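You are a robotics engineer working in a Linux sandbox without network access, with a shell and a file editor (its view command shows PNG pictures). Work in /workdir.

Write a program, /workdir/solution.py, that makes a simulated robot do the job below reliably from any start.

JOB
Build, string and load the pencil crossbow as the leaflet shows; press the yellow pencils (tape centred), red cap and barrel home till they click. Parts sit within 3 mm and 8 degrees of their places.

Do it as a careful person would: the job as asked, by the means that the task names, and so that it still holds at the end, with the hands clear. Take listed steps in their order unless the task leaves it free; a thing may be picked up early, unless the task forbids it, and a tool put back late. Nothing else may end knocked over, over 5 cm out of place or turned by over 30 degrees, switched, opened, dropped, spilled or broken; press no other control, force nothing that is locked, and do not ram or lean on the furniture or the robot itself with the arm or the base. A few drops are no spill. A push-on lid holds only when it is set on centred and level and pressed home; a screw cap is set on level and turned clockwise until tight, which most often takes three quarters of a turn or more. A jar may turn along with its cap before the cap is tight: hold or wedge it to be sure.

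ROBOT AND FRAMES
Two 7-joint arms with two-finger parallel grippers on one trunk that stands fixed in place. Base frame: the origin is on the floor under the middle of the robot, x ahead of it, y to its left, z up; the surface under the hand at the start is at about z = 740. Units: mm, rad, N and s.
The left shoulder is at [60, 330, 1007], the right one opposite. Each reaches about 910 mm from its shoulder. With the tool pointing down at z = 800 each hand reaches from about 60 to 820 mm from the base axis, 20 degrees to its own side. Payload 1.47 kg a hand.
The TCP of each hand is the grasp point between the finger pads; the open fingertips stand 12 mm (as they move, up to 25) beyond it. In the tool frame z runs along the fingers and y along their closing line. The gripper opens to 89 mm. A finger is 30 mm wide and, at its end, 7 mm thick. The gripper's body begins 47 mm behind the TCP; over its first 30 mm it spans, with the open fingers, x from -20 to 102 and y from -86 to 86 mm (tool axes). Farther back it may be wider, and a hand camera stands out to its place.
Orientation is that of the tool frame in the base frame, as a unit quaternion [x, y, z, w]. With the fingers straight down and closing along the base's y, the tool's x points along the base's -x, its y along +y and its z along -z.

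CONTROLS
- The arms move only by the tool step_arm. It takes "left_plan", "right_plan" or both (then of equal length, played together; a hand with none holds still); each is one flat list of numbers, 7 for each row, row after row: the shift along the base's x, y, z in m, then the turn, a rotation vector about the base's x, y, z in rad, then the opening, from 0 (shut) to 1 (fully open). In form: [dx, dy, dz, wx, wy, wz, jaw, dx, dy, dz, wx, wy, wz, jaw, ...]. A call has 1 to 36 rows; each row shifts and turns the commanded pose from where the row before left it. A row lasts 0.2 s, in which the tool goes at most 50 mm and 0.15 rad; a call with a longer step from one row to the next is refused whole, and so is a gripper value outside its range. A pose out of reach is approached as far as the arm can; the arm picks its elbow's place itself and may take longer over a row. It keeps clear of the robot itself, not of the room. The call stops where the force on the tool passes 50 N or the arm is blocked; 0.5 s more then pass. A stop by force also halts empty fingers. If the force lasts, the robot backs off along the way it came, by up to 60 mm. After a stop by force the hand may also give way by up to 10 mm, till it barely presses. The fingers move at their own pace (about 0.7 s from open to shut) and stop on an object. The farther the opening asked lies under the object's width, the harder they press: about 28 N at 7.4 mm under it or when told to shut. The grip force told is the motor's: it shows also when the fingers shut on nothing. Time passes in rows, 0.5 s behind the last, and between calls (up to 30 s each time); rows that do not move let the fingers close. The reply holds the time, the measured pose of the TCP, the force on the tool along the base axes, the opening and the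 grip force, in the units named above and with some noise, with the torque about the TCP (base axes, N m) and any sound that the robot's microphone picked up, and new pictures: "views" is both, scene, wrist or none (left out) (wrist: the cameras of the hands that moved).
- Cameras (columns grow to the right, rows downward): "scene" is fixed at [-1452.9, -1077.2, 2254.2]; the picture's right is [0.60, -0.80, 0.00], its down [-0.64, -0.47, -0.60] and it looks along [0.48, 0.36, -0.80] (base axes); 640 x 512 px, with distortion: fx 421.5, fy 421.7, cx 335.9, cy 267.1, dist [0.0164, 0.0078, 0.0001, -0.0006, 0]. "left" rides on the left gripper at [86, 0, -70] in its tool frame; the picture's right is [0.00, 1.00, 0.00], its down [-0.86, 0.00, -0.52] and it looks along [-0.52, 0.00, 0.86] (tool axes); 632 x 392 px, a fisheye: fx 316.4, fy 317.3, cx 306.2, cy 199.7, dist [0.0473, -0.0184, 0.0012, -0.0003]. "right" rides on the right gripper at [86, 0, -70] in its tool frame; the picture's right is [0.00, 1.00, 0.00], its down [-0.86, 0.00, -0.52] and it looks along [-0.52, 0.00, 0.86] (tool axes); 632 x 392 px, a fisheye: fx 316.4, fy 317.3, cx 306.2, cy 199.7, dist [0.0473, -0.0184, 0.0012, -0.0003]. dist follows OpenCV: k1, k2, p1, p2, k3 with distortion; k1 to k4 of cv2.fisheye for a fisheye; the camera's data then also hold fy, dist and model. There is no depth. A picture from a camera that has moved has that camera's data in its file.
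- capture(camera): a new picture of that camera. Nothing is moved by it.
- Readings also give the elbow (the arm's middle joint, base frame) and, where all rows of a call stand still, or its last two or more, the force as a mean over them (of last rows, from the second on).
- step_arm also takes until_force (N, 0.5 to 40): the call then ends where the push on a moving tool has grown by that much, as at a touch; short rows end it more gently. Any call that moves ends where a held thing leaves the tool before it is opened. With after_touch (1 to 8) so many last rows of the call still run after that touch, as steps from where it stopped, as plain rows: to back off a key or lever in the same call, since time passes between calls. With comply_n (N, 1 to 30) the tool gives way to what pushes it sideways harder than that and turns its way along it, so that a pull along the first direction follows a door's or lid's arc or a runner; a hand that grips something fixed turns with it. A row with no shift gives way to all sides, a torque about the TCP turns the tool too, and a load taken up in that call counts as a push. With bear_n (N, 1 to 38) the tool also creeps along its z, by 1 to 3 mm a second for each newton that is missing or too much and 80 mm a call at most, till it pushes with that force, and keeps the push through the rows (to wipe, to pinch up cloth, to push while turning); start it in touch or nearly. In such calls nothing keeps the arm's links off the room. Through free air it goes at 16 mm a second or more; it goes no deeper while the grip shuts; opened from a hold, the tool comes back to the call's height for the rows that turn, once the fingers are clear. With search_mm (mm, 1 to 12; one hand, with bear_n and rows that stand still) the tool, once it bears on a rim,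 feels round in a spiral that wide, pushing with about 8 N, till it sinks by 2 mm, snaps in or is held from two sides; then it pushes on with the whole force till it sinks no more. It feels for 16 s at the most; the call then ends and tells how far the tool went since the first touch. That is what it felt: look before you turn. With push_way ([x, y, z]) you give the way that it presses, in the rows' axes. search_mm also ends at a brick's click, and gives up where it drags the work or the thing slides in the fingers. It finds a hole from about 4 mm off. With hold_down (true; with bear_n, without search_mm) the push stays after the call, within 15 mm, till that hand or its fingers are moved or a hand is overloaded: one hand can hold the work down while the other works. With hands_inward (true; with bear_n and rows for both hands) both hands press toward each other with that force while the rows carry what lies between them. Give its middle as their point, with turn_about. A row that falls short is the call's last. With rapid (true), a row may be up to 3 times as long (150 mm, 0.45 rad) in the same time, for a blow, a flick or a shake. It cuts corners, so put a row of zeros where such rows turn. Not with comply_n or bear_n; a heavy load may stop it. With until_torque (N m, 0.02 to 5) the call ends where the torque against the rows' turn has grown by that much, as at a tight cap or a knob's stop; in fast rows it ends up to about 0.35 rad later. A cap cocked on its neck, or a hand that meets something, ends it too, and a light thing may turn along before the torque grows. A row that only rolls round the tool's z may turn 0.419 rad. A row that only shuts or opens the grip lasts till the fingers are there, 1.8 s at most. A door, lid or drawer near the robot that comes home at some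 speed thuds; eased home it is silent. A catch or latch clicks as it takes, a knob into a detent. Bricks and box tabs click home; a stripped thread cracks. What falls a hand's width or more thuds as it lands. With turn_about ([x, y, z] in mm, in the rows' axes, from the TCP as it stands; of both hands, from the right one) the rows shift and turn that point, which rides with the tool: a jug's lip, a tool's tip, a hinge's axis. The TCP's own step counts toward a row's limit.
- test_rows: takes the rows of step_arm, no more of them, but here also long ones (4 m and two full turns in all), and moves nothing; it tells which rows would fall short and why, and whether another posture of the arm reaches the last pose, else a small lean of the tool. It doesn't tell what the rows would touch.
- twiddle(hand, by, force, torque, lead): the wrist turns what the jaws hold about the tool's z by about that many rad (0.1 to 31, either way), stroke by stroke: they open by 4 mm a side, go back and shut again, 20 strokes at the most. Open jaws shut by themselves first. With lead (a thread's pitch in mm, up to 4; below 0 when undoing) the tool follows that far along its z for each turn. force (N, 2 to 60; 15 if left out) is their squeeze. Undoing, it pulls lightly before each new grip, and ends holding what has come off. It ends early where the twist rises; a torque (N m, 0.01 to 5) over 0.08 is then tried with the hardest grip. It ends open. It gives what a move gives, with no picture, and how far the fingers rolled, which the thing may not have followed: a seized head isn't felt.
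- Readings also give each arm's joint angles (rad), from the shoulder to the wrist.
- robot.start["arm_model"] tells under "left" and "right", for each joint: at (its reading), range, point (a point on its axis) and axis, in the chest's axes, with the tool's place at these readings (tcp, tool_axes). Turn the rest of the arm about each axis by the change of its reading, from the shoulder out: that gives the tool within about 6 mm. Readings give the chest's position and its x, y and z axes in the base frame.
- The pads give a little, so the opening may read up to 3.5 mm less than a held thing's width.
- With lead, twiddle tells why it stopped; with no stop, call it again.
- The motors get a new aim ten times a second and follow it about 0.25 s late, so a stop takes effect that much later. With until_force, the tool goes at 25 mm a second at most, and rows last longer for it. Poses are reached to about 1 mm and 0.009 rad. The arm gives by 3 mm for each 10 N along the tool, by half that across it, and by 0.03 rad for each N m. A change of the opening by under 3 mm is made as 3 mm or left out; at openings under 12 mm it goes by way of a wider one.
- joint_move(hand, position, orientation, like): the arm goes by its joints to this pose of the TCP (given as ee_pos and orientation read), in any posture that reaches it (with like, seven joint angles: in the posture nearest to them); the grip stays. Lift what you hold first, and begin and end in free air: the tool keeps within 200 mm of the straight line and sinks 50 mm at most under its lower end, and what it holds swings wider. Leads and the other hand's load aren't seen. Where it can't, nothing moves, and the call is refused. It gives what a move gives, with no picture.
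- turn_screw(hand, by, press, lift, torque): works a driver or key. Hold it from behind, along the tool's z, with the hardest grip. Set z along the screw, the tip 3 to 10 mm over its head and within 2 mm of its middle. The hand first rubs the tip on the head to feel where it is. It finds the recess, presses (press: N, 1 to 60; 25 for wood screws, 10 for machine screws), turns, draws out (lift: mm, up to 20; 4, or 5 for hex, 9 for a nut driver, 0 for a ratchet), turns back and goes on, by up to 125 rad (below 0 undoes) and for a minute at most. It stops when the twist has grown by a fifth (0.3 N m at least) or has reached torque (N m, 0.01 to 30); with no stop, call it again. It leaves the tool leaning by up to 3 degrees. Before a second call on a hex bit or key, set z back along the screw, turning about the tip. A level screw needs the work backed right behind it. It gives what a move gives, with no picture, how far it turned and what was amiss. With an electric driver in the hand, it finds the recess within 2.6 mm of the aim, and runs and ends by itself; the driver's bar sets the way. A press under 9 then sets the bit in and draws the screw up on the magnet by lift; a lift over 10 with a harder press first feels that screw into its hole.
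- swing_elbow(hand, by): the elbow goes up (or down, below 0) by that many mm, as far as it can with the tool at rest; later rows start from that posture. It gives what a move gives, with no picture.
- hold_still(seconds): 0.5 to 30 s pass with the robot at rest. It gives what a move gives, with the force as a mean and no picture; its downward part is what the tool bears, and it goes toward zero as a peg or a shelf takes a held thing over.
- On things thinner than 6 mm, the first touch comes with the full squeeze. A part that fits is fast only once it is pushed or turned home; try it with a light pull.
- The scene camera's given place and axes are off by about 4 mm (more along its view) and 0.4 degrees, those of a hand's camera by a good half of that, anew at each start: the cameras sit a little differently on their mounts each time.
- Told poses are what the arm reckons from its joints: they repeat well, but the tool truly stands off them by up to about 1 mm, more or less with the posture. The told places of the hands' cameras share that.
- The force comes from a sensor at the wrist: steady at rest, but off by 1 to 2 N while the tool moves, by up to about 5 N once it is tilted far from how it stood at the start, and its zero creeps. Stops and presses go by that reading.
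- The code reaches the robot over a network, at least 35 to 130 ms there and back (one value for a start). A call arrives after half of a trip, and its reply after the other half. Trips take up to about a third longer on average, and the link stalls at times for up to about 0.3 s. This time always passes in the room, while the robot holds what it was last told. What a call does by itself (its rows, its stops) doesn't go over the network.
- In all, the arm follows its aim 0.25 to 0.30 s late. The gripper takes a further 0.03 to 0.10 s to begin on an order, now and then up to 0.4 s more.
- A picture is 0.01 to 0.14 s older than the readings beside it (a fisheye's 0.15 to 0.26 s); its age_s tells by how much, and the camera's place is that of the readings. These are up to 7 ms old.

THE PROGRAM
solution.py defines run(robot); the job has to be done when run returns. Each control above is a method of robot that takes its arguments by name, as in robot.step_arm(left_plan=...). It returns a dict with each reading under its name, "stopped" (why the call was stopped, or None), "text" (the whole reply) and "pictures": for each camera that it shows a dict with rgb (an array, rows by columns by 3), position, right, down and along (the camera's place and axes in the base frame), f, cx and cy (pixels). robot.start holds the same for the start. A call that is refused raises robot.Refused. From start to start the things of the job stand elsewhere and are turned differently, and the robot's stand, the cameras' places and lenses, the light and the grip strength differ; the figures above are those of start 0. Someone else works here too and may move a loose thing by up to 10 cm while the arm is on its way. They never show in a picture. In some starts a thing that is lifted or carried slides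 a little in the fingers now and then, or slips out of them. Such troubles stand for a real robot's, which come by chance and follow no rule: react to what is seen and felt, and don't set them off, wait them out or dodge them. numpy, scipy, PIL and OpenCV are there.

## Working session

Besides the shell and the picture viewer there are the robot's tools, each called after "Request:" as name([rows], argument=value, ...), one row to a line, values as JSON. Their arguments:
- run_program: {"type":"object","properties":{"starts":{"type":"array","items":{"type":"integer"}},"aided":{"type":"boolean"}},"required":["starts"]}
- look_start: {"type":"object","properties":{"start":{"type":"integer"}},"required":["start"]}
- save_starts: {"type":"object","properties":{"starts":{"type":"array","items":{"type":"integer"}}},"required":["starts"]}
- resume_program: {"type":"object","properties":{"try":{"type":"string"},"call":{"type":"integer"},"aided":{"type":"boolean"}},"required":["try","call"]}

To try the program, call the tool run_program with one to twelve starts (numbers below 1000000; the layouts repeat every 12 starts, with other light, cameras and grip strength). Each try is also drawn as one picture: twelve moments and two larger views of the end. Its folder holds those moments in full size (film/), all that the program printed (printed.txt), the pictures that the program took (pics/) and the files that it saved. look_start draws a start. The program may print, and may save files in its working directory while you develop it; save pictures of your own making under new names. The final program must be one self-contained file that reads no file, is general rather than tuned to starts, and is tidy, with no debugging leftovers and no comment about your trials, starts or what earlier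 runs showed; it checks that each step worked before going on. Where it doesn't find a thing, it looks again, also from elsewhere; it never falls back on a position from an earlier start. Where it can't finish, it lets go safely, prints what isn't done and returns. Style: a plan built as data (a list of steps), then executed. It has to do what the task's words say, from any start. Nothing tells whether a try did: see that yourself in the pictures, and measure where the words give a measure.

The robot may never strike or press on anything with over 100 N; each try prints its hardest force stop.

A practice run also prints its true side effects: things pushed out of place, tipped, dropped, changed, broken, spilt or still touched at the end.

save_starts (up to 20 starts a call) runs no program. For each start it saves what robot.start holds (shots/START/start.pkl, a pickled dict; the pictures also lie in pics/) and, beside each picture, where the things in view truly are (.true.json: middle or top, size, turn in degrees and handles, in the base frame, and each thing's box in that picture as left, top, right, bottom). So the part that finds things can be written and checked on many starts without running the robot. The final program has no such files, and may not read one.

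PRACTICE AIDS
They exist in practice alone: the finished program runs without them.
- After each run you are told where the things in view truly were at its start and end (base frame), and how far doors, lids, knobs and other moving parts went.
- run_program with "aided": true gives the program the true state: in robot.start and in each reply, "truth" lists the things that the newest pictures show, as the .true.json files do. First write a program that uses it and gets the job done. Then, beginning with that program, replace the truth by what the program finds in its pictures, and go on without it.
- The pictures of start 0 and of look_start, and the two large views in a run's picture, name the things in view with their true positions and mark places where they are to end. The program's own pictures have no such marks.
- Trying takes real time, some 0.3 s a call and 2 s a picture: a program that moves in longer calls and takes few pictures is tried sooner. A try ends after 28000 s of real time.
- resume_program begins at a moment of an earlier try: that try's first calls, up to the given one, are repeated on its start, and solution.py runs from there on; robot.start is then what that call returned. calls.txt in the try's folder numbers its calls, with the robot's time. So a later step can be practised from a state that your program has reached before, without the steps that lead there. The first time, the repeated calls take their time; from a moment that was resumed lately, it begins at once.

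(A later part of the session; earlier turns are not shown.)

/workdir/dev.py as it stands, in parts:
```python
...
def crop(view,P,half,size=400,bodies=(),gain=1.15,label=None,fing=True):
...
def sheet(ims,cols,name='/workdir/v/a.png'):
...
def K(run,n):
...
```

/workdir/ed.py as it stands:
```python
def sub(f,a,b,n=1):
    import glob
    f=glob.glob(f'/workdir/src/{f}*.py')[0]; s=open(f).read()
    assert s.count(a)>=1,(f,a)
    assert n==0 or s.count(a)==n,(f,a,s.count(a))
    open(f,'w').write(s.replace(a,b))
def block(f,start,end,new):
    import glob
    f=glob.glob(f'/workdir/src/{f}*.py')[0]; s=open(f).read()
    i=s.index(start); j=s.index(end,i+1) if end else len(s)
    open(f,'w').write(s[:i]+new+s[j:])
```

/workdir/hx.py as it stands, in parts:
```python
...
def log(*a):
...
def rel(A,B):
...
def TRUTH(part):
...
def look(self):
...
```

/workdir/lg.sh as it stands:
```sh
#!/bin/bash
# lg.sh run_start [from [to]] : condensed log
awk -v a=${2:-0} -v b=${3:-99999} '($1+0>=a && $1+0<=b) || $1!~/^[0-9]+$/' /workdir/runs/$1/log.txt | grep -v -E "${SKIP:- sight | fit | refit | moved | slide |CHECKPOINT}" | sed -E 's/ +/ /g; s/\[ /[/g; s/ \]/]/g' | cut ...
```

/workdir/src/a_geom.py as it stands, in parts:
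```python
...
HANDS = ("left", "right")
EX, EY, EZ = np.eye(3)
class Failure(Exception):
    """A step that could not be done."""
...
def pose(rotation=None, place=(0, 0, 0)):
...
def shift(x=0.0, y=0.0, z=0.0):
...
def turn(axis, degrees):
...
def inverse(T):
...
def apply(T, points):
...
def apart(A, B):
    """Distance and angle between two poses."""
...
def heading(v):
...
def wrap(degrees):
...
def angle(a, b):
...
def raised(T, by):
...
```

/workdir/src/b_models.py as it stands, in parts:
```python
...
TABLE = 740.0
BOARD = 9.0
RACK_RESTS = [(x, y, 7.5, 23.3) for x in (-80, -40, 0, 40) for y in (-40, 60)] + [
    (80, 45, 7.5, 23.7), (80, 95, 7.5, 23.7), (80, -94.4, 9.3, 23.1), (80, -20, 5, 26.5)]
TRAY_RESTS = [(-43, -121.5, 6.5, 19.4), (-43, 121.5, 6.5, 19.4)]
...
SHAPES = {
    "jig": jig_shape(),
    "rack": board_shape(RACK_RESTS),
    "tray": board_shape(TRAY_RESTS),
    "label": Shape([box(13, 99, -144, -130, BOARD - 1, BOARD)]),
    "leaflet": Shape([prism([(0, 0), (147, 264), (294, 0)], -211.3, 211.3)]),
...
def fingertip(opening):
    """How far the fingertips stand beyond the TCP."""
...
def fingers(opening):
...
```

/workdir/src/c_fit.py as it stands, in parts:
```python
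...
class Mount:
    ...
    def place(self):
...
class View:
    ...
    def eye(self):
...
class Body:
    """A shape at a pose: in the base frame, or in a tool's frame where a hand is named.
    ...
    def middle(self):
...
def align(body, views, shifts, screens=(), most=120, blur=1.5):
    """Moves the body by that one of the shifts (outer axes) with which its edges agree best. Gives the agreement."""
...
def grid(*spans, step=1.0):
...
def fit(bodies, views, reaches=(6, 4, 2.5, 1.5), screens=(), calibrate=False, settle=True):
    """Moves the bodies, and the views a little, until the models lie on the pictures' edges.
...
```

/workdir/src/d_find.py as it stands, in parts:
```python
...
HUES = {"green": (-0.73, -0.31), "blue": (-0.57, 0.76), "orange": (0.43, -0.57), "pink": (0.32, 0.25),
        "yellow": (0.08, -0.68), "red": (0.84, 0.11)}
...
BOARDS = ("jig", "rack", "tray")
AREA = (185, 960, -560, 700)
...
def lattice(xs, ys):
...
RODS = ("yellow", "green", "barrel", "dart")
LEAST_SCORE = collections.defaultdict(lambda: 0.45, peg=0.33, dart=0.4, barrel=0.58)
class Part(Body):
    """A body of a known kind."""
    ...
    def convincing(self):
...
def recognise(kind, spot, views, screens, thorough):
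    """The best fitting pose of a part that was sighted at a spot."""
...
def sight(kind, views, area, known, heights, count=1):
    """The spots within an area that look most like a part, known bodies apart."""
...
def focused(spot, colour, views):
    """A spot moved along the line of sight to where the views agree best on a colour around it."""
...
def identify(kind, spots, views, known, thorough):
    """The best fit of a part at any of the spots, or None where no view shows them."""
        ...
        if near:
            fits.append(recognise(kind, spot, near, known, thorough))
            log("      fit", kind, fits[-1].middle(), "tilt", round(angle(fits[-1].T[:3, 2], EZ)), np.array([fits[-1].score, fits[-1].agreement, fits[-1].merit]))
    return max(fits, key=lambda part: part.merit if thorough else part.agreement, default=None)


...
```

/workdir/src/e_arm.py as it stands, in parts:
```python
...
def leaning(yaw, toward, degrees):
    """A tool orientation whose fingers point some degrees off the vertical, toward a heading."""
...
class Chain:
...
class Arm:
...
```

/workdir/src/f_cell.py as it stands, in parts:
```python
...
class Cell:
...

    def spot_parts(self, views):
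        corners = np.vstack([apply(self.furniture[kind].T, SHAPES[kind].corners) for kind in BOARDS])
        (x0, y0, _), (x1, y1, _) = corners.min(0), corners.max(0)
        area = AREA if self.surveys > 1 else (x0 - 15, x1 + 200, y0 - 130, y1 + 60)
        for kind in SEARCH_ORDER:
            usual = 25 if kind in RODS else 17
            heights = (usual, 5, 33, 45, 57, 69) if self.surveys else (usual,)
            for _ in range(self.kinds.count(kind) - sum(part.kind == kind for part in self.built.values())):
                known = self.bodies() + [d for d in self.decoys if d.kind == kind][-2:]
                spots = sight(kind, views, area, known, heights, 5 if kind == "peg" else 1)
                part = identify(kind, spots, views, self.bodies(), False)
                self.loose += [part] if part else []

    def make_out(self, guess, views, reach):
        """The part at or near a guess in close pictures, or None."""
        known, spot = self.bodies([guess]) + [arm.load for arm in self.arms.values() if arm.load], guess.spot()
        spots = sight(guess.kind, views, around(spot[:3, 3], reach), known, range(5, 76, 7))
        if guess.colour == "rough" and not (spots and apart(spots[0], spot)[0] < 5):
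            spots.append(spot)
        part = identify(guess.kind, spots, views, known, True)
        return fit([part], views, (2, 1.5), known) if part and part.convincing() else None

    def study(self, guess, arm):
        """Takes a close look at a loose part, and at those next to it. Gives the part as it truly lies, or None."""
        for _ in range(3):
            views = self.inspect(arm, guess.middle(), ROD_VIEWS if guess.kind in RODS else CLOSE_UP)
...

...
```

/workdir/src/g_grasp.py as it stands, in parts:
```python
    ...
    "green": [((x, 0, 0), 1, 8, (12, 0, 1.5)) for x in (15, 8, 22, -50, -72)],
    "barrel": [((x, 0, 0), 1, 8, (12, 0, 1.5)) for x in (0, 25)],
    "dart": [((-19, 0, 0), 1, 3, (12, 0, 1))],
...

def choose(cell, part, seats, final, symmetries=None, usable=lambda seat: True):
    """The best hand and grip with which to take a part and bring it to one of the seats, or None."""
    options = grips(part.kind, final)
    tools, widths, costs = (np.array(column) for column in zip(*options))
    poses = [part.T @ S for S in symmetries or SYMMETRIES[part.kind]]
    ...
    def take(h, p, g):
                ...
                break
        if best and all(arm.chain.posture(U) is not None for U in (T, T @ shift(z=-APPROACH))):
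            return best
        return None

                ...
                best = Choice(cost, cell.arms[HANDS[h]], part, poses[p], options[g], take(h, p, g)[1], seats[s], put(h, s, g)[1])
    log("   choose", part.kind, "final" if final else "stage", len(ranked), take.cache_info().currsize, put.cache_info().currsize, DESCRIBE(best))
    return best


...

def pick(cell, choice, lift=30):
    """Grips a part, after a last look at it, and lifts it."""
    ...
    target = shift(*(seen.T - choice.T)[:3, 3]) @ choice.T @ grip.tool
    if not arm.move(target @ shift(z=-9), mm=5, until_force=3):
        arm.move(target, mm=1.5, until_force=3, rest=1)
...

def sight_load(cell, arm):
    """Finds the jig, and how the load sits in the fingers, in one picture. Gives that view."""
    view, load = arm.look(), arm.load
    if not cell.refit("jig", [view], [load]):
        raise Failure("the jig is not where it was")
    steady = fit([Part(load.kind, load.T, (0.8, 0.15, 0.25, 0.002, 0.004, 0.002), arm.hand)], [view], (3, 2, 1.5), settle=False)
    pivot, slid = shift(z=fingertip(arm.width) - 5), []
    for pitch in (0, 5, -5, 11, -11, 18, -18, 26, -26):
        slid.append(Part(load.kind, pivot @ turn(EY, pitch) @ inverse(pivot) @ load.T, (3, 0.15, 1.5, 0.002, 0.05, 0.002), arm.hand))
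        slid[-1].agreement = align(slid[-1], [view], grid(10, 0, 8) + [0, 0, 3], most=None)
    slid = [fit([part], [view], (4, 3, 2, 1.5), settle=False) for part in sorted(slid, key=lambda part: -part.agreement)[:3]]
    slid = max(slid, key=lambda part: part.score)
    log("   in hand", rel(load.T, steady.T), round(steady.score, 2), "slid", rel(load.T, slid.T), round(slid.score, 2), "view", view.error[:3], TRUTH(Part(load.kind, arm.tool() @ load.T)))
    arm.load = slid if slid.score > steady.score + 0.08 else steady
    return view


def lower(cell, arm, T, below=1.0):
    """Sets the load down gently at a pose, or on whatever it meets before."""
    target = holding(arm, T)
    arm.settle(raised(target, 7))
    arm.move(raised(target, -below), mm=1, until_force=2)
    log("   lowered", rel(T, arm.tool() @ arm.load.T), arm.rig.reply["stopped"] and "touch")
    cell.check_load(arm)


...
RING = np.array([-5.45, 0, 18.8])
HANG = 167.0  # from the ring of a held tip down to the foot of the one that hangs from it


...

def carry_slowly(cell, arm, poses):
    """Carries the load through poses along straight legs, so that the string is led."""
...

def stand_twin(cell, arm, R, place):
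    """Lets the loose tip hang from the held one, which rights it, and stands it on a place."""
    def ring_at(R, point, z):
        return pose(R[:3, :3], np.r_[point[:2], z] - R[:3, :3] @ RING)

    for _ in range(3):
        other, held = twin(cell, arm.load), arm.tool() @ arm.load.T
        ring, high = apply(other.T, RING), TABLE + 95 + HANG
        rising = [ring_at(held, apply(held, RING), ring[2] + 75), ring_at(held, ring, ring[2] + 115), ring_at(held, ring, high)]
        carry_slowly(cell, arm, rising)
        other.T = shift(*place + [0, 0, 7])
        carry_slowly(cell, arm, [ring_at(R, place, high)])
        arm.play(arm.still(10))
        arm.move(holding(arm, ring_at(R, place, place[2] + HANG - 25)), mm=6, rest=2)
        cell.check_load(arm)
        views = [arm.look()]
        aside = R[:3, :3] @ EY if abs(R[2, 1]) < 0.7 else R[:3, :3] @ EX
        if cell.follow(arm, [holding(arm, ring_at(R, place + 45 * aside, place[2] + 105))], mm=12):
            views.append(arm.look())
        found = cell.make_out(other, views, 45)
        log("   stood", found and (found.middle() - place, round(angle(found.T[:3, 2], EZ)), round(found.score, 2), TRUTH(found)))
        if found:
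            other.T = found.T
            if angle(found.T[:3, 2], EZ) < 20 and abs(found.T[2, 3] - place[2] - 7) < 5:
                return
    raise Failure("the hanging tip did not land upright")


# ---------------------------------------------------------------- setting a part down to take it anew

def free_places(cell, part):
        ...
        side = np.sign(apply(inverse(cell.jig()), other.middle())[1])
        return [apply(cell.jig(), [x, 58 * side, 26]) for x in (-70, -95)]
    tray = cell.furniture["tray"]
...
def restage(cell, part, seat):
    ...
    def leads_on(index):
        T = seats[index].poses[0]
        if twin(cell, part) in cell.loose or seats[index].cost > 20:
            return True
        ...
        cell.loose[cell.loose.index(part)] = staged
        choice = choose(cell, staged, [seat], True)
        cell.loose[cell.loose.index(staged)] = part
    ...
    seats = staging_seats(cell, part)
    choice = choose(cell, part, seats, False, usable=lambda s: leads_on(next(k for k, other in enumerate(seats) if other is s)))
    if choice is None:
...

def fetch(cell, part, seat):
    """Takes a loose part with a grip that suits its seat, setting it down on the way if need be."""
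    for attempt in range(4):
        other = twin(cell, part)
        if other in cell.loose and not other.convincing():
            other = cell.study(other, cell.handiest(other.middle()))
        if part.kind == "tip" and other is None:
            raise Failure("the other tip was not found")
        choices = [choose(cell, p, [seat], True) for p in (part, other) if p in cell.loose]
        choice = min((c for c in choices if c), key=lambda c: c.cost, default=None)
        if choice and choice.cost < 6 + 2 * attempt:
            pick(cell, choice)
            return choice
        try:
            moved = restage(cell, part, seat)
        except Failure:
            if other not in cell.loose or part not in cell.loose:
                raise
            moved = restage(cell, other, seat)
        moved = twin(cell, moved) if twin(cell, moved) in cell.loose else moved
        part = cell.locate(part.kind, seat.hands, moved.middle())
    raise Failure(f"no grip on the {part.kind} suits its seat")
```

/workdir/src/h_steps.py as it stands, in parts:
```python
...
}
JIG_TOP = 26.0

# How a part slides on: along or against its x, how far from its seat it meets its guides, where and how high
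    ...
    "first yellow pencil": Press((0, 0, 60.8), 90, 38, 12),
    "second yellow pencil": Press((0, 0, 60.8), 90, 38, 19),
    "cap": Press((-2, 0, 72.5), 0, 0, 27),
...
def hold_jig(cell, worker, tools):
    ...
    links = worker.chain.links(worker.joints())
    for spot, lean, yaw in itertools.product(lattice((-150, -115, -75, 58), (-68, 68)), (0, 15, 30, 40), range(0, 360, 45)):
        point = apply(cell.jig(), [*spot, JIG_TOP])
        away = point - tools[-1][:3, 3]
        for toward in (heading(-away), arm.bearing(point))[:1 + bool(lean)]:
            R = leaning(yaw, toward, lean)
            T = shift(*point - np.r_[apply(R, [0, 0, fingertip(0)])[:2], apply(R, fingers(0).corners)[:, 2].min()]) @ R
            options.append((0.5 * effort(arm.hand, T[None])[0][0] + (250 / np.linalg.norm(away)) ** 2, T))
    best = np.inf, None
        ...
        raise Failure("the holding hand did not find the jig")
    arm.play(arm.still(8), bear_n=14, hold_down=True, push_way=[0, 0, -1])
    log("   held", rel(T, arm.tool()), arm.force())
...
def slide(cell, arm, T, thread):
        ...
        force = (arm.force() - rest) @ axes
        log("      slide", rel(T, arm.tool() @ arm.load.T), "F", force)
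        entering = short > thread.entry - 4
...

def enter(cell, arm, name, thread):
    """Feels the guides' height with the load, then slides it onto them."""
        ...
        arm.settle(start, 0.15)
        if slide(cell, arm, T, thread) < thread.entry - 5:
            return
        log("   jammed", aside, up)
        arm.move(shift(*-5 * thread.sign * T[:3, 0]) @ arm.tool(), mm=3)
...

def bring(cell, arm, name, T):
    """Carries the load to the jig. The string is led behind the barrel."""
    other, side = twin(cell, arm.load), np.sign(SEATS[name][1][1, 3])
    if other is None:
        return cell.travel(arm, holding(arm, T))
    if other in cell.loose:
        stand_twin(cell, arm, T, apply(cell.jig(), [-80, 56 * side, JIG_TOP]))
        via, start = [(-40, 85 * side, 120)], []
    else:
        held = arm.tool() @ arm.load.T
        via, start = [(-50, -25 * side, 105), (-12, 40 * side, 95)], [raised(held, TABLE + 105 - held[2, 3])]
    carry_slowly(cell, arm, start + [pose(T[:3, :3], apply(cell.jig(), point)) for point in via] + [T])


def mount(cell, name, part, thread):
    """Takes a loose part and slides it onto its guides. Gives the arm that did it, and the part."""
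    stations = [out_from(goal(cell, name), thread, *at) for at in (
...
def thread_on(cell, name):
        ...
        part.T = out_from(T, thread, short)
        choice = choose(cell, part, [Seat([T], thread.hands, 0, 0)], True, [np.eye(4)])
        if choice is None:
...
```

```bash
cd /workdir; python - <<'EOF'
from ed import *
sub('d','''            fits.append(recognise(kind, spot, near, known, thorough))
''','''            fits.append(recognise(kind, spot, near, known, thorough))
            if thorough and kind not in RODS and apart(fits[-1].spot(), spot)[0] > 5:
                fits.append(recognise(kind, fits[-1].spot(), near, known, thorough))
''')
block('f','    def make_out(','    def study(','''    def make_out(self, guess, views, reach):
        """The part at or near a guess in close pictures, or None."""
        known, spot = self.bodies([guess]) + [arm.load for arm in self.arms.values() if arm.load], guess.spot()
        spots = sight(guess.kind, views, around(spot[:3, 3], reach), known, range(5, 76, 7))
        if guess.colour in HUES and guess.kind not in RODS:
            spots = [focused(sighted, guess.colour, views) for sighted in spots]
        if guess.colour == "rough" and not (spots and apart(spots[0], spot)[0] < 5):
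            spots.append(spot)
        part = identify(guess.kind, spots, views, known, True)
        return fit([part], views, (2, 1.5), known) if part and part.convincing() else None

''')
block('f','    def spot_parts(','    def make_out(','''    def spot_parts(self, views):
        """Looks first where the parts are laid out; later surveys go farther afield and to other heights."""
        for kind in SEARCH_ORDER:
            boards, margins = (("rack",), (0, 0, 0, 0)) if kind in RODS else (BOARDS, (-15, 200, -130, 60))
            corners = np.vstack([apply(self.furniture[board].T, SHAPES[board].corners) for board in boards])
            area = AREA if self.surveys else np.c_[corners.min(0), corners.max(0)][:2].ravel() + margins
            usual = 25 if kind in RODS else 17
            heights = (usual, 5, 33, 45, 57, 69) if self.surveys else (usual,)
            for _ in range(self.kinds.count(kind) - sum(part.kind == kind for part in self.built.values())):
                known = self.bodies() + [d for d in self.decoys if d.kind == kind][-3:]
                spots = sight(kind, views, area, known, heights, {"peg": 5, "barrel": 3}.get(kind, 1))
                part = identify(kind, spots, views, self.bodies(), False)
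                self.loose += [part] if part else []

''')
# grips
sub('g','for x in (0, 25)],','for x in (0, 3, 25)],')
sub('g','''def choose(cell, part, seats, final, symmetries=None, usable=lambda seat: True):
    """The best hand and grip with which to take a part and bring it to one of the seats, or None."""
    options = grips(part.kind, final)
''','''def choose(cell, part, seats, options, symmetries=None, usable=lambda seat: True):
    """The best hand and grip with which to take a part and bring it to one of the seats, or None."""
''')
sub('g','''        if best and all(arm.chain.posture(U) is not None for U in (T, T @ shift(z=-APPROACH))):
            return best
''','''        if best and cell.room(arm, T, widths[g], 3, without=[part], alone=True) > (2 if part.kind in RODS else 0):
            if all(arm.chain.posture(U) is not None for U in (T, T @ shift(z=-APPROACH))):
                return best
''')
sub('g','"final" if final else "stage", len(ranked)','len(options), len(ranked)')
sub('g','choose(cell, staged, [seat], True)','choose(cell, staged, [seat], grips(part.kind, True))')
sub('g','choose(cell, part, seats, False, usable','choose(cell, part, seats, grips(part.kind, False), usable')
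sub('g','choose(cell, p, [seat], True)','choose(cell, p, [seat], grips(part.kind, True))')
sub('h','[Seat([T], thread.hands, 0, 0)], True, [np.eye(4)])','[Seat([T], thread.hands, 0, 0)], grips(kind, True), [np.eye(4)])')
block('g','def pick(','    if not arm.move(target @ shift(z=-9)','''def last_look(cell, arm, part, T):
    """How far sideways a part lies from the pose at which it is about to be gripped."""
    view, screens = arm.look(), cell.bodies([part])
    seen, rod = Part(part.kind, T, (1, 1, 1, 0.003, 0.003, 0.003)), part.kind in RODS
    align(seen, [view], apply(pose(T[:3, :3]), grid(0, 4, 0)) if rod else grid(4, 4, 0), screens, most=None)
    for _ in range(2):
        fit([seen], [view], (3, 2, 1.5), screens, settle=False)
        ray = seen.middle() - view.eye()
        seen.T = shift(*ray * (T - seen.T)[2, 3] / ray[2]) @ seen.T
    offset = (seen.T - T)[:3, 3]
    log("   last look", rel(T, seen.T), round(seen.score, 2), round(part.score, 2))
    if seen.score < 0.5 * part.score or np.linalg.norm(offset) > 5:
        raise Failure(f"the {part.kind} is not where it was")
    return offset - rod * T[:3, 0] * (offset @ T[:3, 0])


def pick(cell, choice, lift=30):
    """Grips a part, after a last look at it, and lifts it."""
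    arm, part, grip = choice.arm, choice.part, choice.grip
    cell.travel(arm, choice.T @ grip.tool @ shift(z=-APPROACH), choice.opening)
    target = shift(*last_look(cell, arm, part, choice.T)) @ choice.T @ grip.tool
''')
block('g','def sight_load(','def lower(','''def sight_load(cell, arm):
    """Finds the jig, and how the load sits in the fingers, in one picture. Gives that view."""
    view, load = arm.look(), arm.load
    if not cell.refit("jig", [view], [load]) and not cell.refit("jig", [view], [load], reach=12):
        raise Failure("the jig is not where it was")
    steady = Part(load.kind, load.T, (0.8, 0.15, 0.25, 0.002, 0.004, 0.002), arm.hand)
    if load.kind not in RODS:
        align(steady, [view], grid(2, 0, 0, step=0.25), most=None)
    fit([steady], [view], (3, 2, 1.5), settle=False)
    pivot, slid = shift(z=fingertip(arm.width) - 5), []
    for pitch in (0, 5, -5, 11, -11, 18, -18, 26, -26):
        slid.append(Part(load.kind, pivot @ turn(EY, pitch) @ inverse(pivot) @ load.T, (3, 0.15, 1.5, 0.002, 0.05, 0.002), arm.hand))
        slid[-1].agreement = align(slid[-1], [view], grid(10, 0, 8) + [0, 0, 3], most=None)
    slid = [fit([part], [view], (4, 3, 2, 1.5), settle=False) for part in sorted(slid, key=lambda part: -part.agreement)[:3]]
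    slid = max(slid, key=lambda part: part.score)
    log("   in hand", rel(load.T, steady.T), round(steady.score, 2), "slid", rel(load.T, slid.T), round(slid.score, 2), TRUTH(Part(load.kind, arm.tool() @ steady.T)))
    best = slid if slid.score > steady.score + 0.15 else steady
    if best.score < 0.9 * LEAST_SCORE["peg" if load.kind in RODS else load.kind]:
        raise Failure(f"the {load.kind} does not sit in the fingers as it should")
    arm.load = best
    return view


''')
# string
sub('g','''HANG = 167.0  # from the ring of a held tip down to the foot of the one that hangs from it
''','''STRING = 150.0  # from ring to ring when it is straight but not stretched
HANG = 167.0  # from the ring of a held tip down to the foot of the one that hangs from it
''')
sub('g','''def carry_slowly(''','''def ring_at(R, point):
    """The pose of a tip whose ring is at a point."""
    return pose(R[:3, :3], point - R[:3, :3] @ RING)


def tethered(anchor, bearing, slope, length=STRING):
    """The pose of an upright tip that faces an anchor along the string, which leaves the anchor at a bearing and a slope."""
    return ring_at(turn(EZ, bearing + 180), anchor + apply(turn(EZ, bearing) @ turn(EY, -slope), [length, 0, 0]))


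def sweep(anchor, start, end, slope):
    """Poses that lead a tip round its anchor from one bearing to another, with the string straight and clear of the work."""
    span = wrap(end - start)
    return [tethered(anchor, start + span * share, slope) for share in np.linspace(0, 1, 2 + int(abs(span) / 25))]


def carry_slowly(''')
block('g','def stand_twin(','    raise Failure("the hanging tip','''def stand_twin(cell, arm, R, place):
    """Lets the loose tip hang from the held one, which rights it, and stands it on a place."""
    def over(point, z):
        return np.r_[point[:2], z]

    for _ in range(3):
        other, held = twin(cell, arm.load), arm.tool() @ arm.load.T
        ring, high = apply(other.T, RING), TABLE + 95 + HANG
        rising = [over(apply(held, RING), ring[2] + 75), over(ring, ring[2] + 115), over(ring, high)]
        carry_slowly(cell, arm, [ring_at(held, point) for point in rising])
        other.T = shift(*place + [0, 0, 7])
        carry_slowly(cell, arm, [ring_at(R, over(place, high))])
        arm.play(arm.still(10))
        arm.move(holding(arm, ring_at(R, place + [0, 0, HANG - 25])), mm=6, rest=2)
        cell.check_load(arm)
        views = [arm.look()]
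        aside = R[:3, :3] @ EY if abs(R[2, 1]) < 0.7 else R[:3, :3] @ EX
        if cell.follow(arm, [holding(arm, ring_at(R, over(place + 45 * aside, place[2] + 105)))], mm=12):
            views.append(arm.look())
        found = cell.make_out(other, views, 45)
        log("   stood", found and (found.middle() - place, round(angle(found.T[:3, 2], EZ)), round(found.score, 2), TRUTH(found)))
        if found:
            other.T = found.T
            if angle(found.T[:3, 2], EZ) < 20 and abs(found.T[2, 3] - place[2] - 7) < 5:
                return
''')
sub('g','''# ---------------------------------------------------------------- setting a part down to take it anew
''','''def facing_anchor(part, anchor):
    """Whether a tip stands so that the nearly straight string will leave the fingers on the side of its mouth."""
    string = anchor - apply(part.T, RING)
    return angle(part.T[:3, 0], string * [1, 1, 0]) < 25 and np.linalg.norm(string) > STRING - 25


def turn_by_pin(cell, part, fixed):
    """Turns an upright tip to face the fixed one. Held by its pin, it has the string hanging below the fingers."""
    anchor, side = apply(fixed.T, RING), np.sign(apply(inverse(cell.jig()), fixed.middle())[1])
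    start, end = heading(apply(part.T, RING) - anchor), heading(cell.jig()[:3, :3] @ [-1, -0.21 * side, 0])
    T = tethered(anchor, end, 0, STRING - 14)
    T = resting_on("tip", pose(T[:3, :3]), np.r_[apply(T, part.shape.centre)[:2], TABLE + JIG_TOP])
    options = [Grip(shift(RING[0], 0, 14) @ leaning(start - heading(part.T[:3, 0]) + yaw, toward, lean) @ shift(z=-fingertip(6)), 6.2, abs(np.sin(np.radians(yaw))))
               for yaw in range(0, 360, 15) for toward, lean in [(0, 0)] + [(toward, 10) for toward in range(0, 360, 60)]]
    choice = choose(cell, part, [Seat([T], HANDS, 0, 0)], options)
    if choice is None:
        return restage(cell, part, None)
    pick(cell, choice)
    path = sweep(anchor, start, end, 40) if abs(wrap(end - start)) > 25 else []
    carry_slowly(cell, choice.arm, [pose(part.T[:3, :3], U[:3, 3]) for U in path] + [tethered(anchor, end, 8), raised(T, 15)])
    lower(cell, choice.arm, T, 3)
    return let_go(cell, choice.arm)


# ---------------------------------------------------------------- setting a part down to take it anew
''')
sub('g','for x in (-70, -95)]','for x in (-85, -60)]')
sub('g','if twin(cell, part) in cell.loose or seats[index].cost > 20:','if part.kind == "tip" or seats[index].cost > 20:')
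block('g','def fetch(',None,'''def fetch(cell, part, seat):
    """Takes a loose part with a grip that suits its seat, setting it down on the way if need be."""
    for attempt in range(5):
        other = twin(cell, part)
        if part.kind == "tip" and other is None:
            raise Failure("the other tip was not found")
        if other in cell.loose and not other.convincing():
            other = cell.study(other, cell.handiest(other.middle()))
        tied = other in cell.built.values()
        if tied and not facing_anchor(part, apply(other.T, RING)):
            moved = turn_by_pin(cell, part, other) if angle(part.T[:3, 2], EZ) < 30 else restage(cell, part, seat)
        else:
            choices = [choose(cell, p, [seat], grips(part.kind, True)) for p in (part, other) if p in cell.loose]
            choice = min((c for c in choices if c), key=lambda c: c.cost, default=None)
            if choice and choice.cost < 6 + 2 * attempt:
                pick(cell, choice)
                return choice
            try:
                moved = restage(cell, part, seat)
            except Failure:
                if other not in cell.loose or part not in cell.loose:
                    raise
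                moved = restage(cell, other, seat)
            moved = twin(cell, moved) if twin(cell, moved) in cell.loose else moved
        part = cell.locate(part.kind, seat.hands, moved.middle())
    raise Failure(f"no grip on the {part.kind} suits its seat")
''')
sub('h','JIG_TOP = 26.0\n','')
sub('b','BOARD = 9.0\n','BOARD = 9.0\nJIG_TOP = 26.0\n')
block('h','def bring(','def mount(','''def bring(cell, arm, name, T):
    """Carries the load to the jig. The string is led round behind the barrel."""
    other, side = twin(cell, arm.load), np.sign(SEATS[name][1][1, 3])
    if other is None:
        cell.travel(arm, holding(arm, T))
    elif other in cell.loose:
        stand_twin(cell, arm, T, apply(cell.jig(), [-98, 52 * side, JIG_TOP]))
        carry_slowly(cell, arm, [pose(T[:3, :3], apply(cell.jig(), [-40, 85 * side, 120])), T])
    else:
        anchor, held = apply(other.T, RING), arm.tool() @ arm.load.T
        path = sweep(anchor, heading(held[:3, 3] - anchor), heading(cell.jig()[:3, :3] @ [-0.1, side, 0]), 21)
        carry_slowly(cell, arm, path + [T])
        log("   led", arm.force())


''')
sub('h','"second yellow pencil": Press((0, 0, 60.8)','"second yellow pencil": Press((-14, 0, 60.8)')
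sub('h','''lattice((-150, -115, -75, 58), (-68, 68))''','''lattice((-150, -120, -75, 52), (-68, -50, 50, 68))''')
sub('h','''        away = point - tools[-1][:3, 3]
''','''        away, inset = point - tools[-1][:3, 3], min(spot[0] + 165, 75 - spot[0]) + 87.5 - abs(spot[1])
''')
sub('h','(250 / np.linalg.norm(away)) ** 2, T))','(250 / np.linalg.norm(away)) ** 2 + 70 / inset, T))')
sub('h','bear_n=14,','bear_n=20,')
sub('h','"F", force)','"F", force, "M", arm.read("ft_torque") @ axes)')
sub('h','''        if slide(cell, arm, T, thread) < thread.entry - 5:
            return
''','''        if slide(cell, arm, T, thread) < thread.entry - 5:
            return finish_slide(cell, arm, name, thread)
''')
sub('h','''def enter(''','''def finish_slide(cell, arm, name, thread):
    """Makes up for what the jig has given way."""
    if thread.sign > 0 and cell.refit("jig", [arm.look()], [arm.load], reach=6):
        T = goal(cell, name)
        if (T - arm.tool() @ arm.load.T)[:3, 3] @ T[:3, 0] > 0.8:
            slide(cell, arm, T, thread)


def enter(''')
EOF
python mk.py; grep -n "restage(cell, part, None)" src/g*; grep -n "def restage" -A22 src/g*.py | head -30
```

```text
306:        return restage(cell, part, None)
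368:def restage(cell, part, seat):
369-    """Moves a part to where it can be taken for its seat."""
370-    @functools.lru_cache(None)
371-    def leads_on(index):
372-        T = seats[index].poses[0]
373-        if part.kind == "tip" or seats[index].cost > 20:
374-            return True
375-        staged = Part(part.kind, resting_on(part.kind, turn(EZ, heading(T[:3, 0])), np.r_[apply(T, part.shape.centre)[:2], Part(part.kind, T).heights()[0]]))
376-        cell.loose[cell.loose.index(part)] = staged
377-        choice = choose(cell, staged, [seat], grips(part.kind, True))
378-        cell.loose[cell.loose.index(staged)] = part
379-        return choice is not None and choice.cost < 5
380-
381-    seats = staging_seats(cell, part)
382-    choice = choose(cell, part, seats, grips(part.kind, False), usable=lambda s: leads_on(next(k for k, other in enumerate(seats) if other is s)))
383-    if choice is None:
384-        cell.misses += 1
385-        raise Failure(f"the {part.kind} can't be gripped as it lies")
386-    pick(cell, choice)
387-    return set_down(cell, choice.arm, choice.seat.poses[0])
388-
389-
390-def fetch(cell, part, seat):
```

```bash
cd /workdir; python - <<'EOF'
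from ed import *
sub('g','''    path = sweep(anchor, start, end, 40) if abs(wrap(end - start)) > 25 else []
    carry_slowly(cell, choice.arm, [pose(part.T[:3, :3], U[:3, 3]) for U in path] + [tethered(anchor, end, 8), raised(T, 15)])
''','''    carry_slowly(cell, choice.arm, sweep(anchor, start, end, 35) + [raised(T, 15)])
''')
sub('g','start + span * share, slope)','start + span * share, slope, STRING - 2)')
sub('g','def tethered(anchor, bearing, slope, length=STRING)','def tethered(anchor, bearing, slope, length)')
EOF
python mk.py 99 1500; grep CHECKPOINT runs/020_start0/log.txt | tail -3; echo /workdir/runs/020_start0/cp_14.pkl > resume.txt
```

```text
 709 CHECKPOINT 13 cpu 75
 728 CHECKPOINT 14 cpu 75
 821 CHECKPOINT 15 cpu 91
```

Request:
resume_program(try="020_start0", call=728, aided=true)

```text
start 0: the program ran to its end; ended at 1461 s after 400 calls; force stops 0; side effects: none; picture: runs/021_start0/film.png
truly, at the start (base frame, mm): crossbow jig middle [391.0, 184.0, 774.0], turned -94.0 degrees; stock pencil middle [384.0, 457.0, 765.0], turned 2.0 degrees; stock pencil middle [385.0, 417.0, 765.0], turned 2.0 degrees; cross saddle middle [350.0, -267.0, 750.0], turned -61.0 degrees; wound band middle [530.0, 202.0, 746.0], turned -32.0 degrees; wound band middle [405.0, -88.0, 755.0], turned -90.0 degrees; banded clothes peg middle [334.0, -55.0, 763.0], turned 116.0 degrees; string tip middle [333.0, 24.0, 751.0], turned 16.0 degrees; string tip middle [350.0, -7.0, 763.0], turned 101.0 degrees; eraser-tipped dart middle [320.0, 375.0, 766.0], turned -178.0 degrees; taped pencil middle [382.0, 537.0, 765.0], turned -88.0 degrees; taped pencil middle [383.0, 497.0, 765.0], turned -88.0 degrees; cross cap middle [551.0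, -160.0, 754.0], turned 111.0 degrees; short barrel middle [446.0, 378.0, 765.0], turned 2.0 degrees; clip board middle [400.0, -103.0, 750.0], turned -90.0 degrees; bowstring middle [327.0, 5.0, 753.0]
truly, at the end (base frame, mm): crossbow jig middle [393.0, 183.0, 774.0], turned -93.0 degrees; stock pencil middle [390.0, 202.0, 804.0], turned -93.0 degrees; stock pencil middle [398.0, 201.0, 804.0], turned -93.0 degrees; cross saddle middle [390.0, 139.0, 798.0], turned -3.0 degrees; wound band middle [336.0, 141.0, 796.0], turned 87.0 degrees; wound band middle [444.0, 135.0, 796.0], turned -93.0 degrees; banded clothes peg middle [398.0, 287.0, 811.0], turned -92.0 degrees; string tip middle [329.0, 238.0, 774.0], turned 157.0 degrees; string tip middle [311.0, 143.0, 804.0], turned -93.0 degrees; eraser-tipped dart middle [320.0, 375.0, 766.0], turned -178.0 degrees; taped pencil middle [390.0, 143.0, 797.0], turned -93.0 degrees; taped pencil middle [390.0, 134.0, 797.0], turned -93.0 degrees; cross cap middle [389.0, 120.0, 810.0], turned -93.0 degrees; short barrel middle [388.0, 90.0, 815.0], turned -93.0 degrees; pencil board middle [374.0, 457.0, 753.0], turned -88.0 degrees; bowstring middle [316.0, 167.0, 775.0]
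900 FAILURE the fingers did not get hold of the tip thread_on>mount>fetch>restage>pick
927 FAILURE the fingers did not get hold of the tip thread_on>mount>fetch>restage>pick
954 FAILURE the fingers did not get hold of the tip thread_on>mount>fetch>restage>pick
1010 FAILURE the fingers did not get hold of the tip thread_on>mount>fetch>restage>pick
1037 FAILURE the fingers did not get hold of the tip thread_on>mount>fetch>restage>pick
1097 FAILURE the fingers did not get hold of the tip thread_on>mount>fetch>restage>pick
1124 FAILURE the fingers did not get hold of the tip thread_on>mount>fetch>restage>pick
Stopped because the fingers did not get hold of the tip. Not done: thread_on left tip; load dart; confirm right band; confirm left band; confirm right tip; confirm left tip; confirm peg
calls 1128 cpu 121
```

```bash
cd /workdir; ./lg.sh 021_start0 728 930; ls runs/021_start0/k_0[78]* | xargs -n1 basename | tr '\n' ' '
```

```text
 728 STEP thread_on right tip 0 885.5
 742 studied tip [332.63 23.58 752.44] tilt 90.0 yaw 25.9 0.77 ERR [-0.37 -0.42 1.44] true yaw 16.0 tilt 90
 742 choose tip 4188 253 253 54 None
 742 choose tip 4188 1112 16 4 right cost 2.24 w 23 open 34 drop 0.0 tip [0. 0. -4.] lean 0>0 yaw -169>-4 seatcost 0.0
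 746 last look [-0.19 -0.05 0. -0.01 -0.08 0.02] 0.74 0.78
 753 picked [-0.16 -0.57 1.01 -0.17 0.56 -0.18] opening 23.2 width 23 force [-0.4 0.9 -0.3]
 765 stood (array([7.44, -13.59, 15.61]), 0, np.float64(0.74), 'ERR [-0.77 -0.08 1.61] true yaw 24.0 tilt 0')
 767 hold 3.0 [-150. 50. 29.56] [452.62 289.86 793.33 -0.19 0.18 0. -135.]
 774 held [-0.16 0.12 -0.39 -0.21 0.34 -0.14] [-8.9 -0.3 20.1]
 775 in hand [0.6 0.03 -0.06 0. 0.07 0.] 0.65 slid [1.62 -0.04 -1.67 0. 2.04 0.] 0.68 ERR [-0.11 0.17 0.89] true yaw -94.0 tilt 1
 775 guides 0.06 [-0.02 -0.02] [0.59, 0.59]
 780 touch [0.49 0.15 1.71 0.22 0.19 -0.18] True
 826 verify right tip [-0.1 0.4 -0.28 -0.04 -0.8 0.01] [0.81, 0.81] ERR [-0.14 -0.41 -0.46] true yaw -93.0 tilt 0
 826 STEP thread_on left tip 0 1038.9
 841 studied tip [351.96 225.57 780.61] tilt 0.6 yaw 114.7 0.79 ERR [-0.04 -0.43 0.61] true yaw 25.0 tilt 0
 841 choose tip 168 336 1 1 left cost 1.09 w 6.2 open 17.2 drop 0.0 tip [-5.45 -0. 13.99] lean 1>0 yaw 58>-162 seatcost 0.0
 847 last look [-0.33 -0.07 0. -0.07 0.03 0.02] 0.79 0.79
 854 picked [0.05 -0.36 0.1 0.05 -0.09 -0.09] opening 5.7 width 6.2 force [-0.1 -0.4 0.1]
 864 lowered [-0. -0.72 0.32 0. 0. -0.09] touch
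 885 studied tip [327.62 237.27 774.22] tilt 134.8 yaw 65.5 0.85 ERR [0.62 0.27 0.22] true yaw 155.0 tilt 135
 885 choose tip 12520 101876 108 13 left cost 28.04 w 23 open 34.0 drop 0.0 tip [3.86 0. 1.04] lean 30>15 yaw -115>-90 seatcost 25.0
 891 last look [-0.25 -0.11 0.25 -0.01 0.08 0.] 0.83 0.85
 898 picked [0.35 0.28 -1.11 -0.29 -0.13 0.1] opening 16.3 width 23 force [0. -1.1 1.5]
 900 FAILURE the fingers did not get hold of the tip thread_on>mount>fetch>restage>pick
 900 STEP thread_on left tip 1 1147.3
 912 studied tip [327.91 237.34 774.38] tilt 134.8 yaw 65.4 0.81 ERR [-0.09 0.34 0.38] true yaw 155.0 tilt 135
 912 choose tip 12520 102254 155 42 left cost 28.45 w 23 open 34.0 drop 0.0 tip [3.46 0. -1.81] lean 22>23 yaw -114>-90 seatcost 25.0
 918 last look [-0.19 0.26 0.19 0.02 0.02 0.04] 0.85 0.81
 925 picked [0.3 0.46 -0.14 -0.03 0.28 -0.16] opening 16.3 width 23 force [0.2 -0.7 1.8]
 927 FAILURE the fingers did not get hold of the tip thread_on>mount>fetch>restage>pick
 927 STEP thread_on left tip 2 1187.5
k_0736_study.pkl k_0739_study.pkl k_0742_study.pkl k_0746_lastlook.pkl k_0762_standtwin.pkl k_0765_standtwin.pkl k_0775_sightload.pkl k_0807_finishslide.pkl k_0823_verify.pkl k_0826_verify.pkl k_0835_study.pkl k_0838_study.pkl k_0841_study.pkl k_0847_lastlook.pkl k_0870_study.pkl k_0873_study.pkl k_0876_study.pkl k_0879_study.pkl k_0882_study.pkl k_0885_study.pkl k_0891_lastlook.pkl 
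```

```bash
cd /workdir; sed -n '854,868p' runs/021_start0/calls.txt | tr '\n' ';'; head -2 runs/021_start0/calls.txt; ls runs/021_start0/film runs/021_start0/pics | head -30 | tr '\n' ' '; python - <<'EOF'
from dev import *
r='021_start0'
ims=[crop(K(r,n),P,h,420) for n,P,h in ((835,[340,200,775],80),(841,[340,200,775],80),(847,[352,225,775],50),(870,[330,220,775],90),(876,[330,220,775],90),(885,[328,237,775],40))]
sheet(ims,3)
EOF
```

```text
854 1078.7 s step_arm;855 1080.1 s step_arm;856 1081.1 s step_arm;857 1084.7 s joint_move;858 1084.8 s test_rows;859 1086.8 s step_arm;860 1087.8 s step_arm;861 1088.8 s step_arm;862 1089.8 s step_arm;863 1090.8 s step_arm;864 1093.3 s step_arm;865 1094.5 s step_arm;866 1095.7 s step_arm;867 1095.8 s test_rows;868 1097.4 s step_arm;1 3.2 s joint_move
2 3.2 s test_rows
runs/021_start0/film: 00_0s.png 01_50s.png 02_102s.png 03_164s.png 04_229s.png 05_356s.png 06_489s.png 07_708s.png 08_827s.png 09_1022s.png 10_1194s.png 11_1461s.png  runs/021_start0/pics: 1005_left.json 1005_left.png 1020_left.json 1020_left.png 1023_left.json 1023_left.png 1027_left.json 1027_left.png 1030_left.json 1030_left.png 1037_right.json 1037_right.png 1040_right.json 1040_right.png 1044_right.json 
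```

View /workdir/v/a.png

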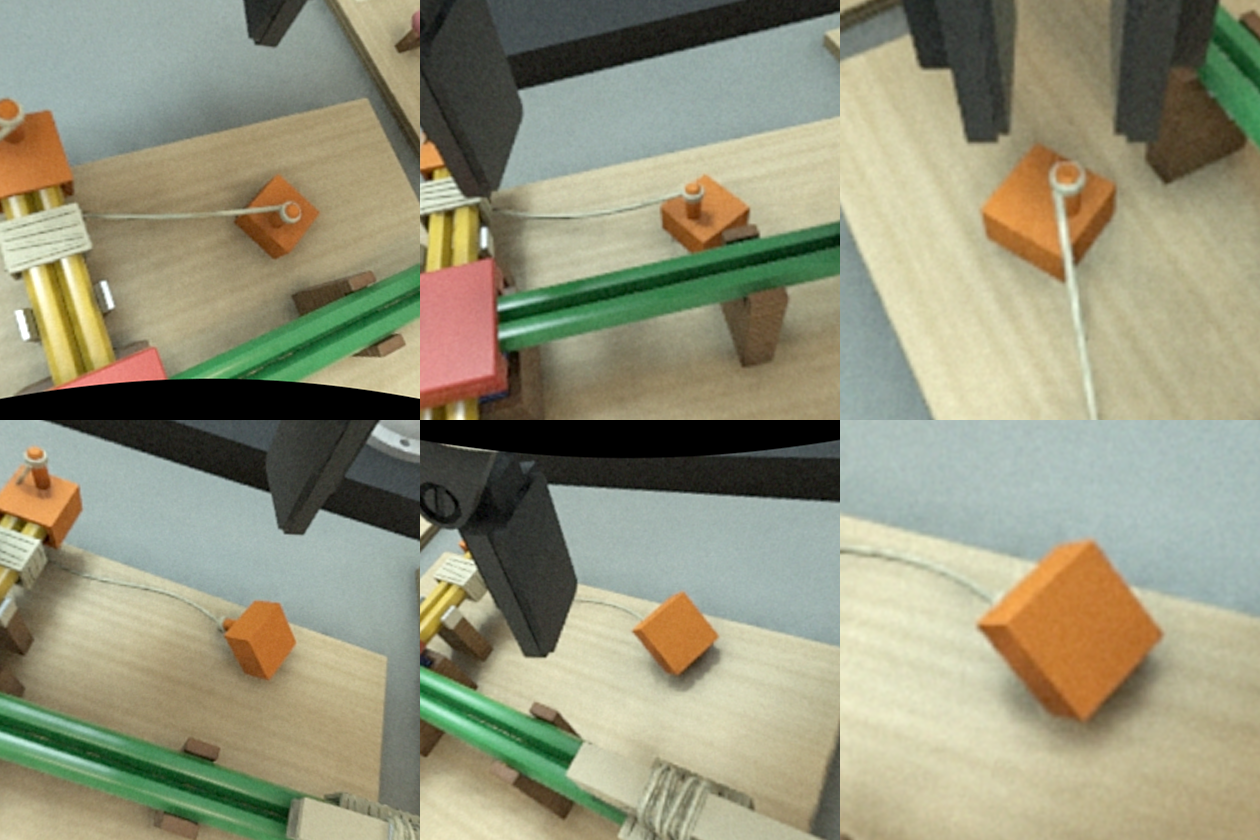

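```bash
cd /workdir; python - <<'EOF'
from dev import *
r='021_start0'
v=K(r,891); p=[b for b in v.bodies if b.kind=='tip'][-1]; print(p.T.round(2)); G=inverse(p.T)@v.tool()@shift(z=35); print(G.round(2))
ims=[crop(v,p.middle(),45,420),crop(v,p.middle(),45,420,[p,Body(fingers(34),v.tool()@shift(z=35))])]
for n in (879,882): ims.append(crop(K(r,n),p.middle(),30,420,[p]))
sheet(ims,4)
EOF
```

```text
[[  0.29   0.91  -0.3  329.77]
 [  0.64  -0.42  -0.64 241.92]
 [ -0.71  -0.    -0.71 779.31]
 [  0.     0.     0.     1.  ]]
[[  0.26  -0.     0.97 -20.87]
 [  0.     1.    -0.    -0.41]
 [ -0.97   0.     0.26  -5.55]
 [  0.     0.     0.     1.  ]]
```

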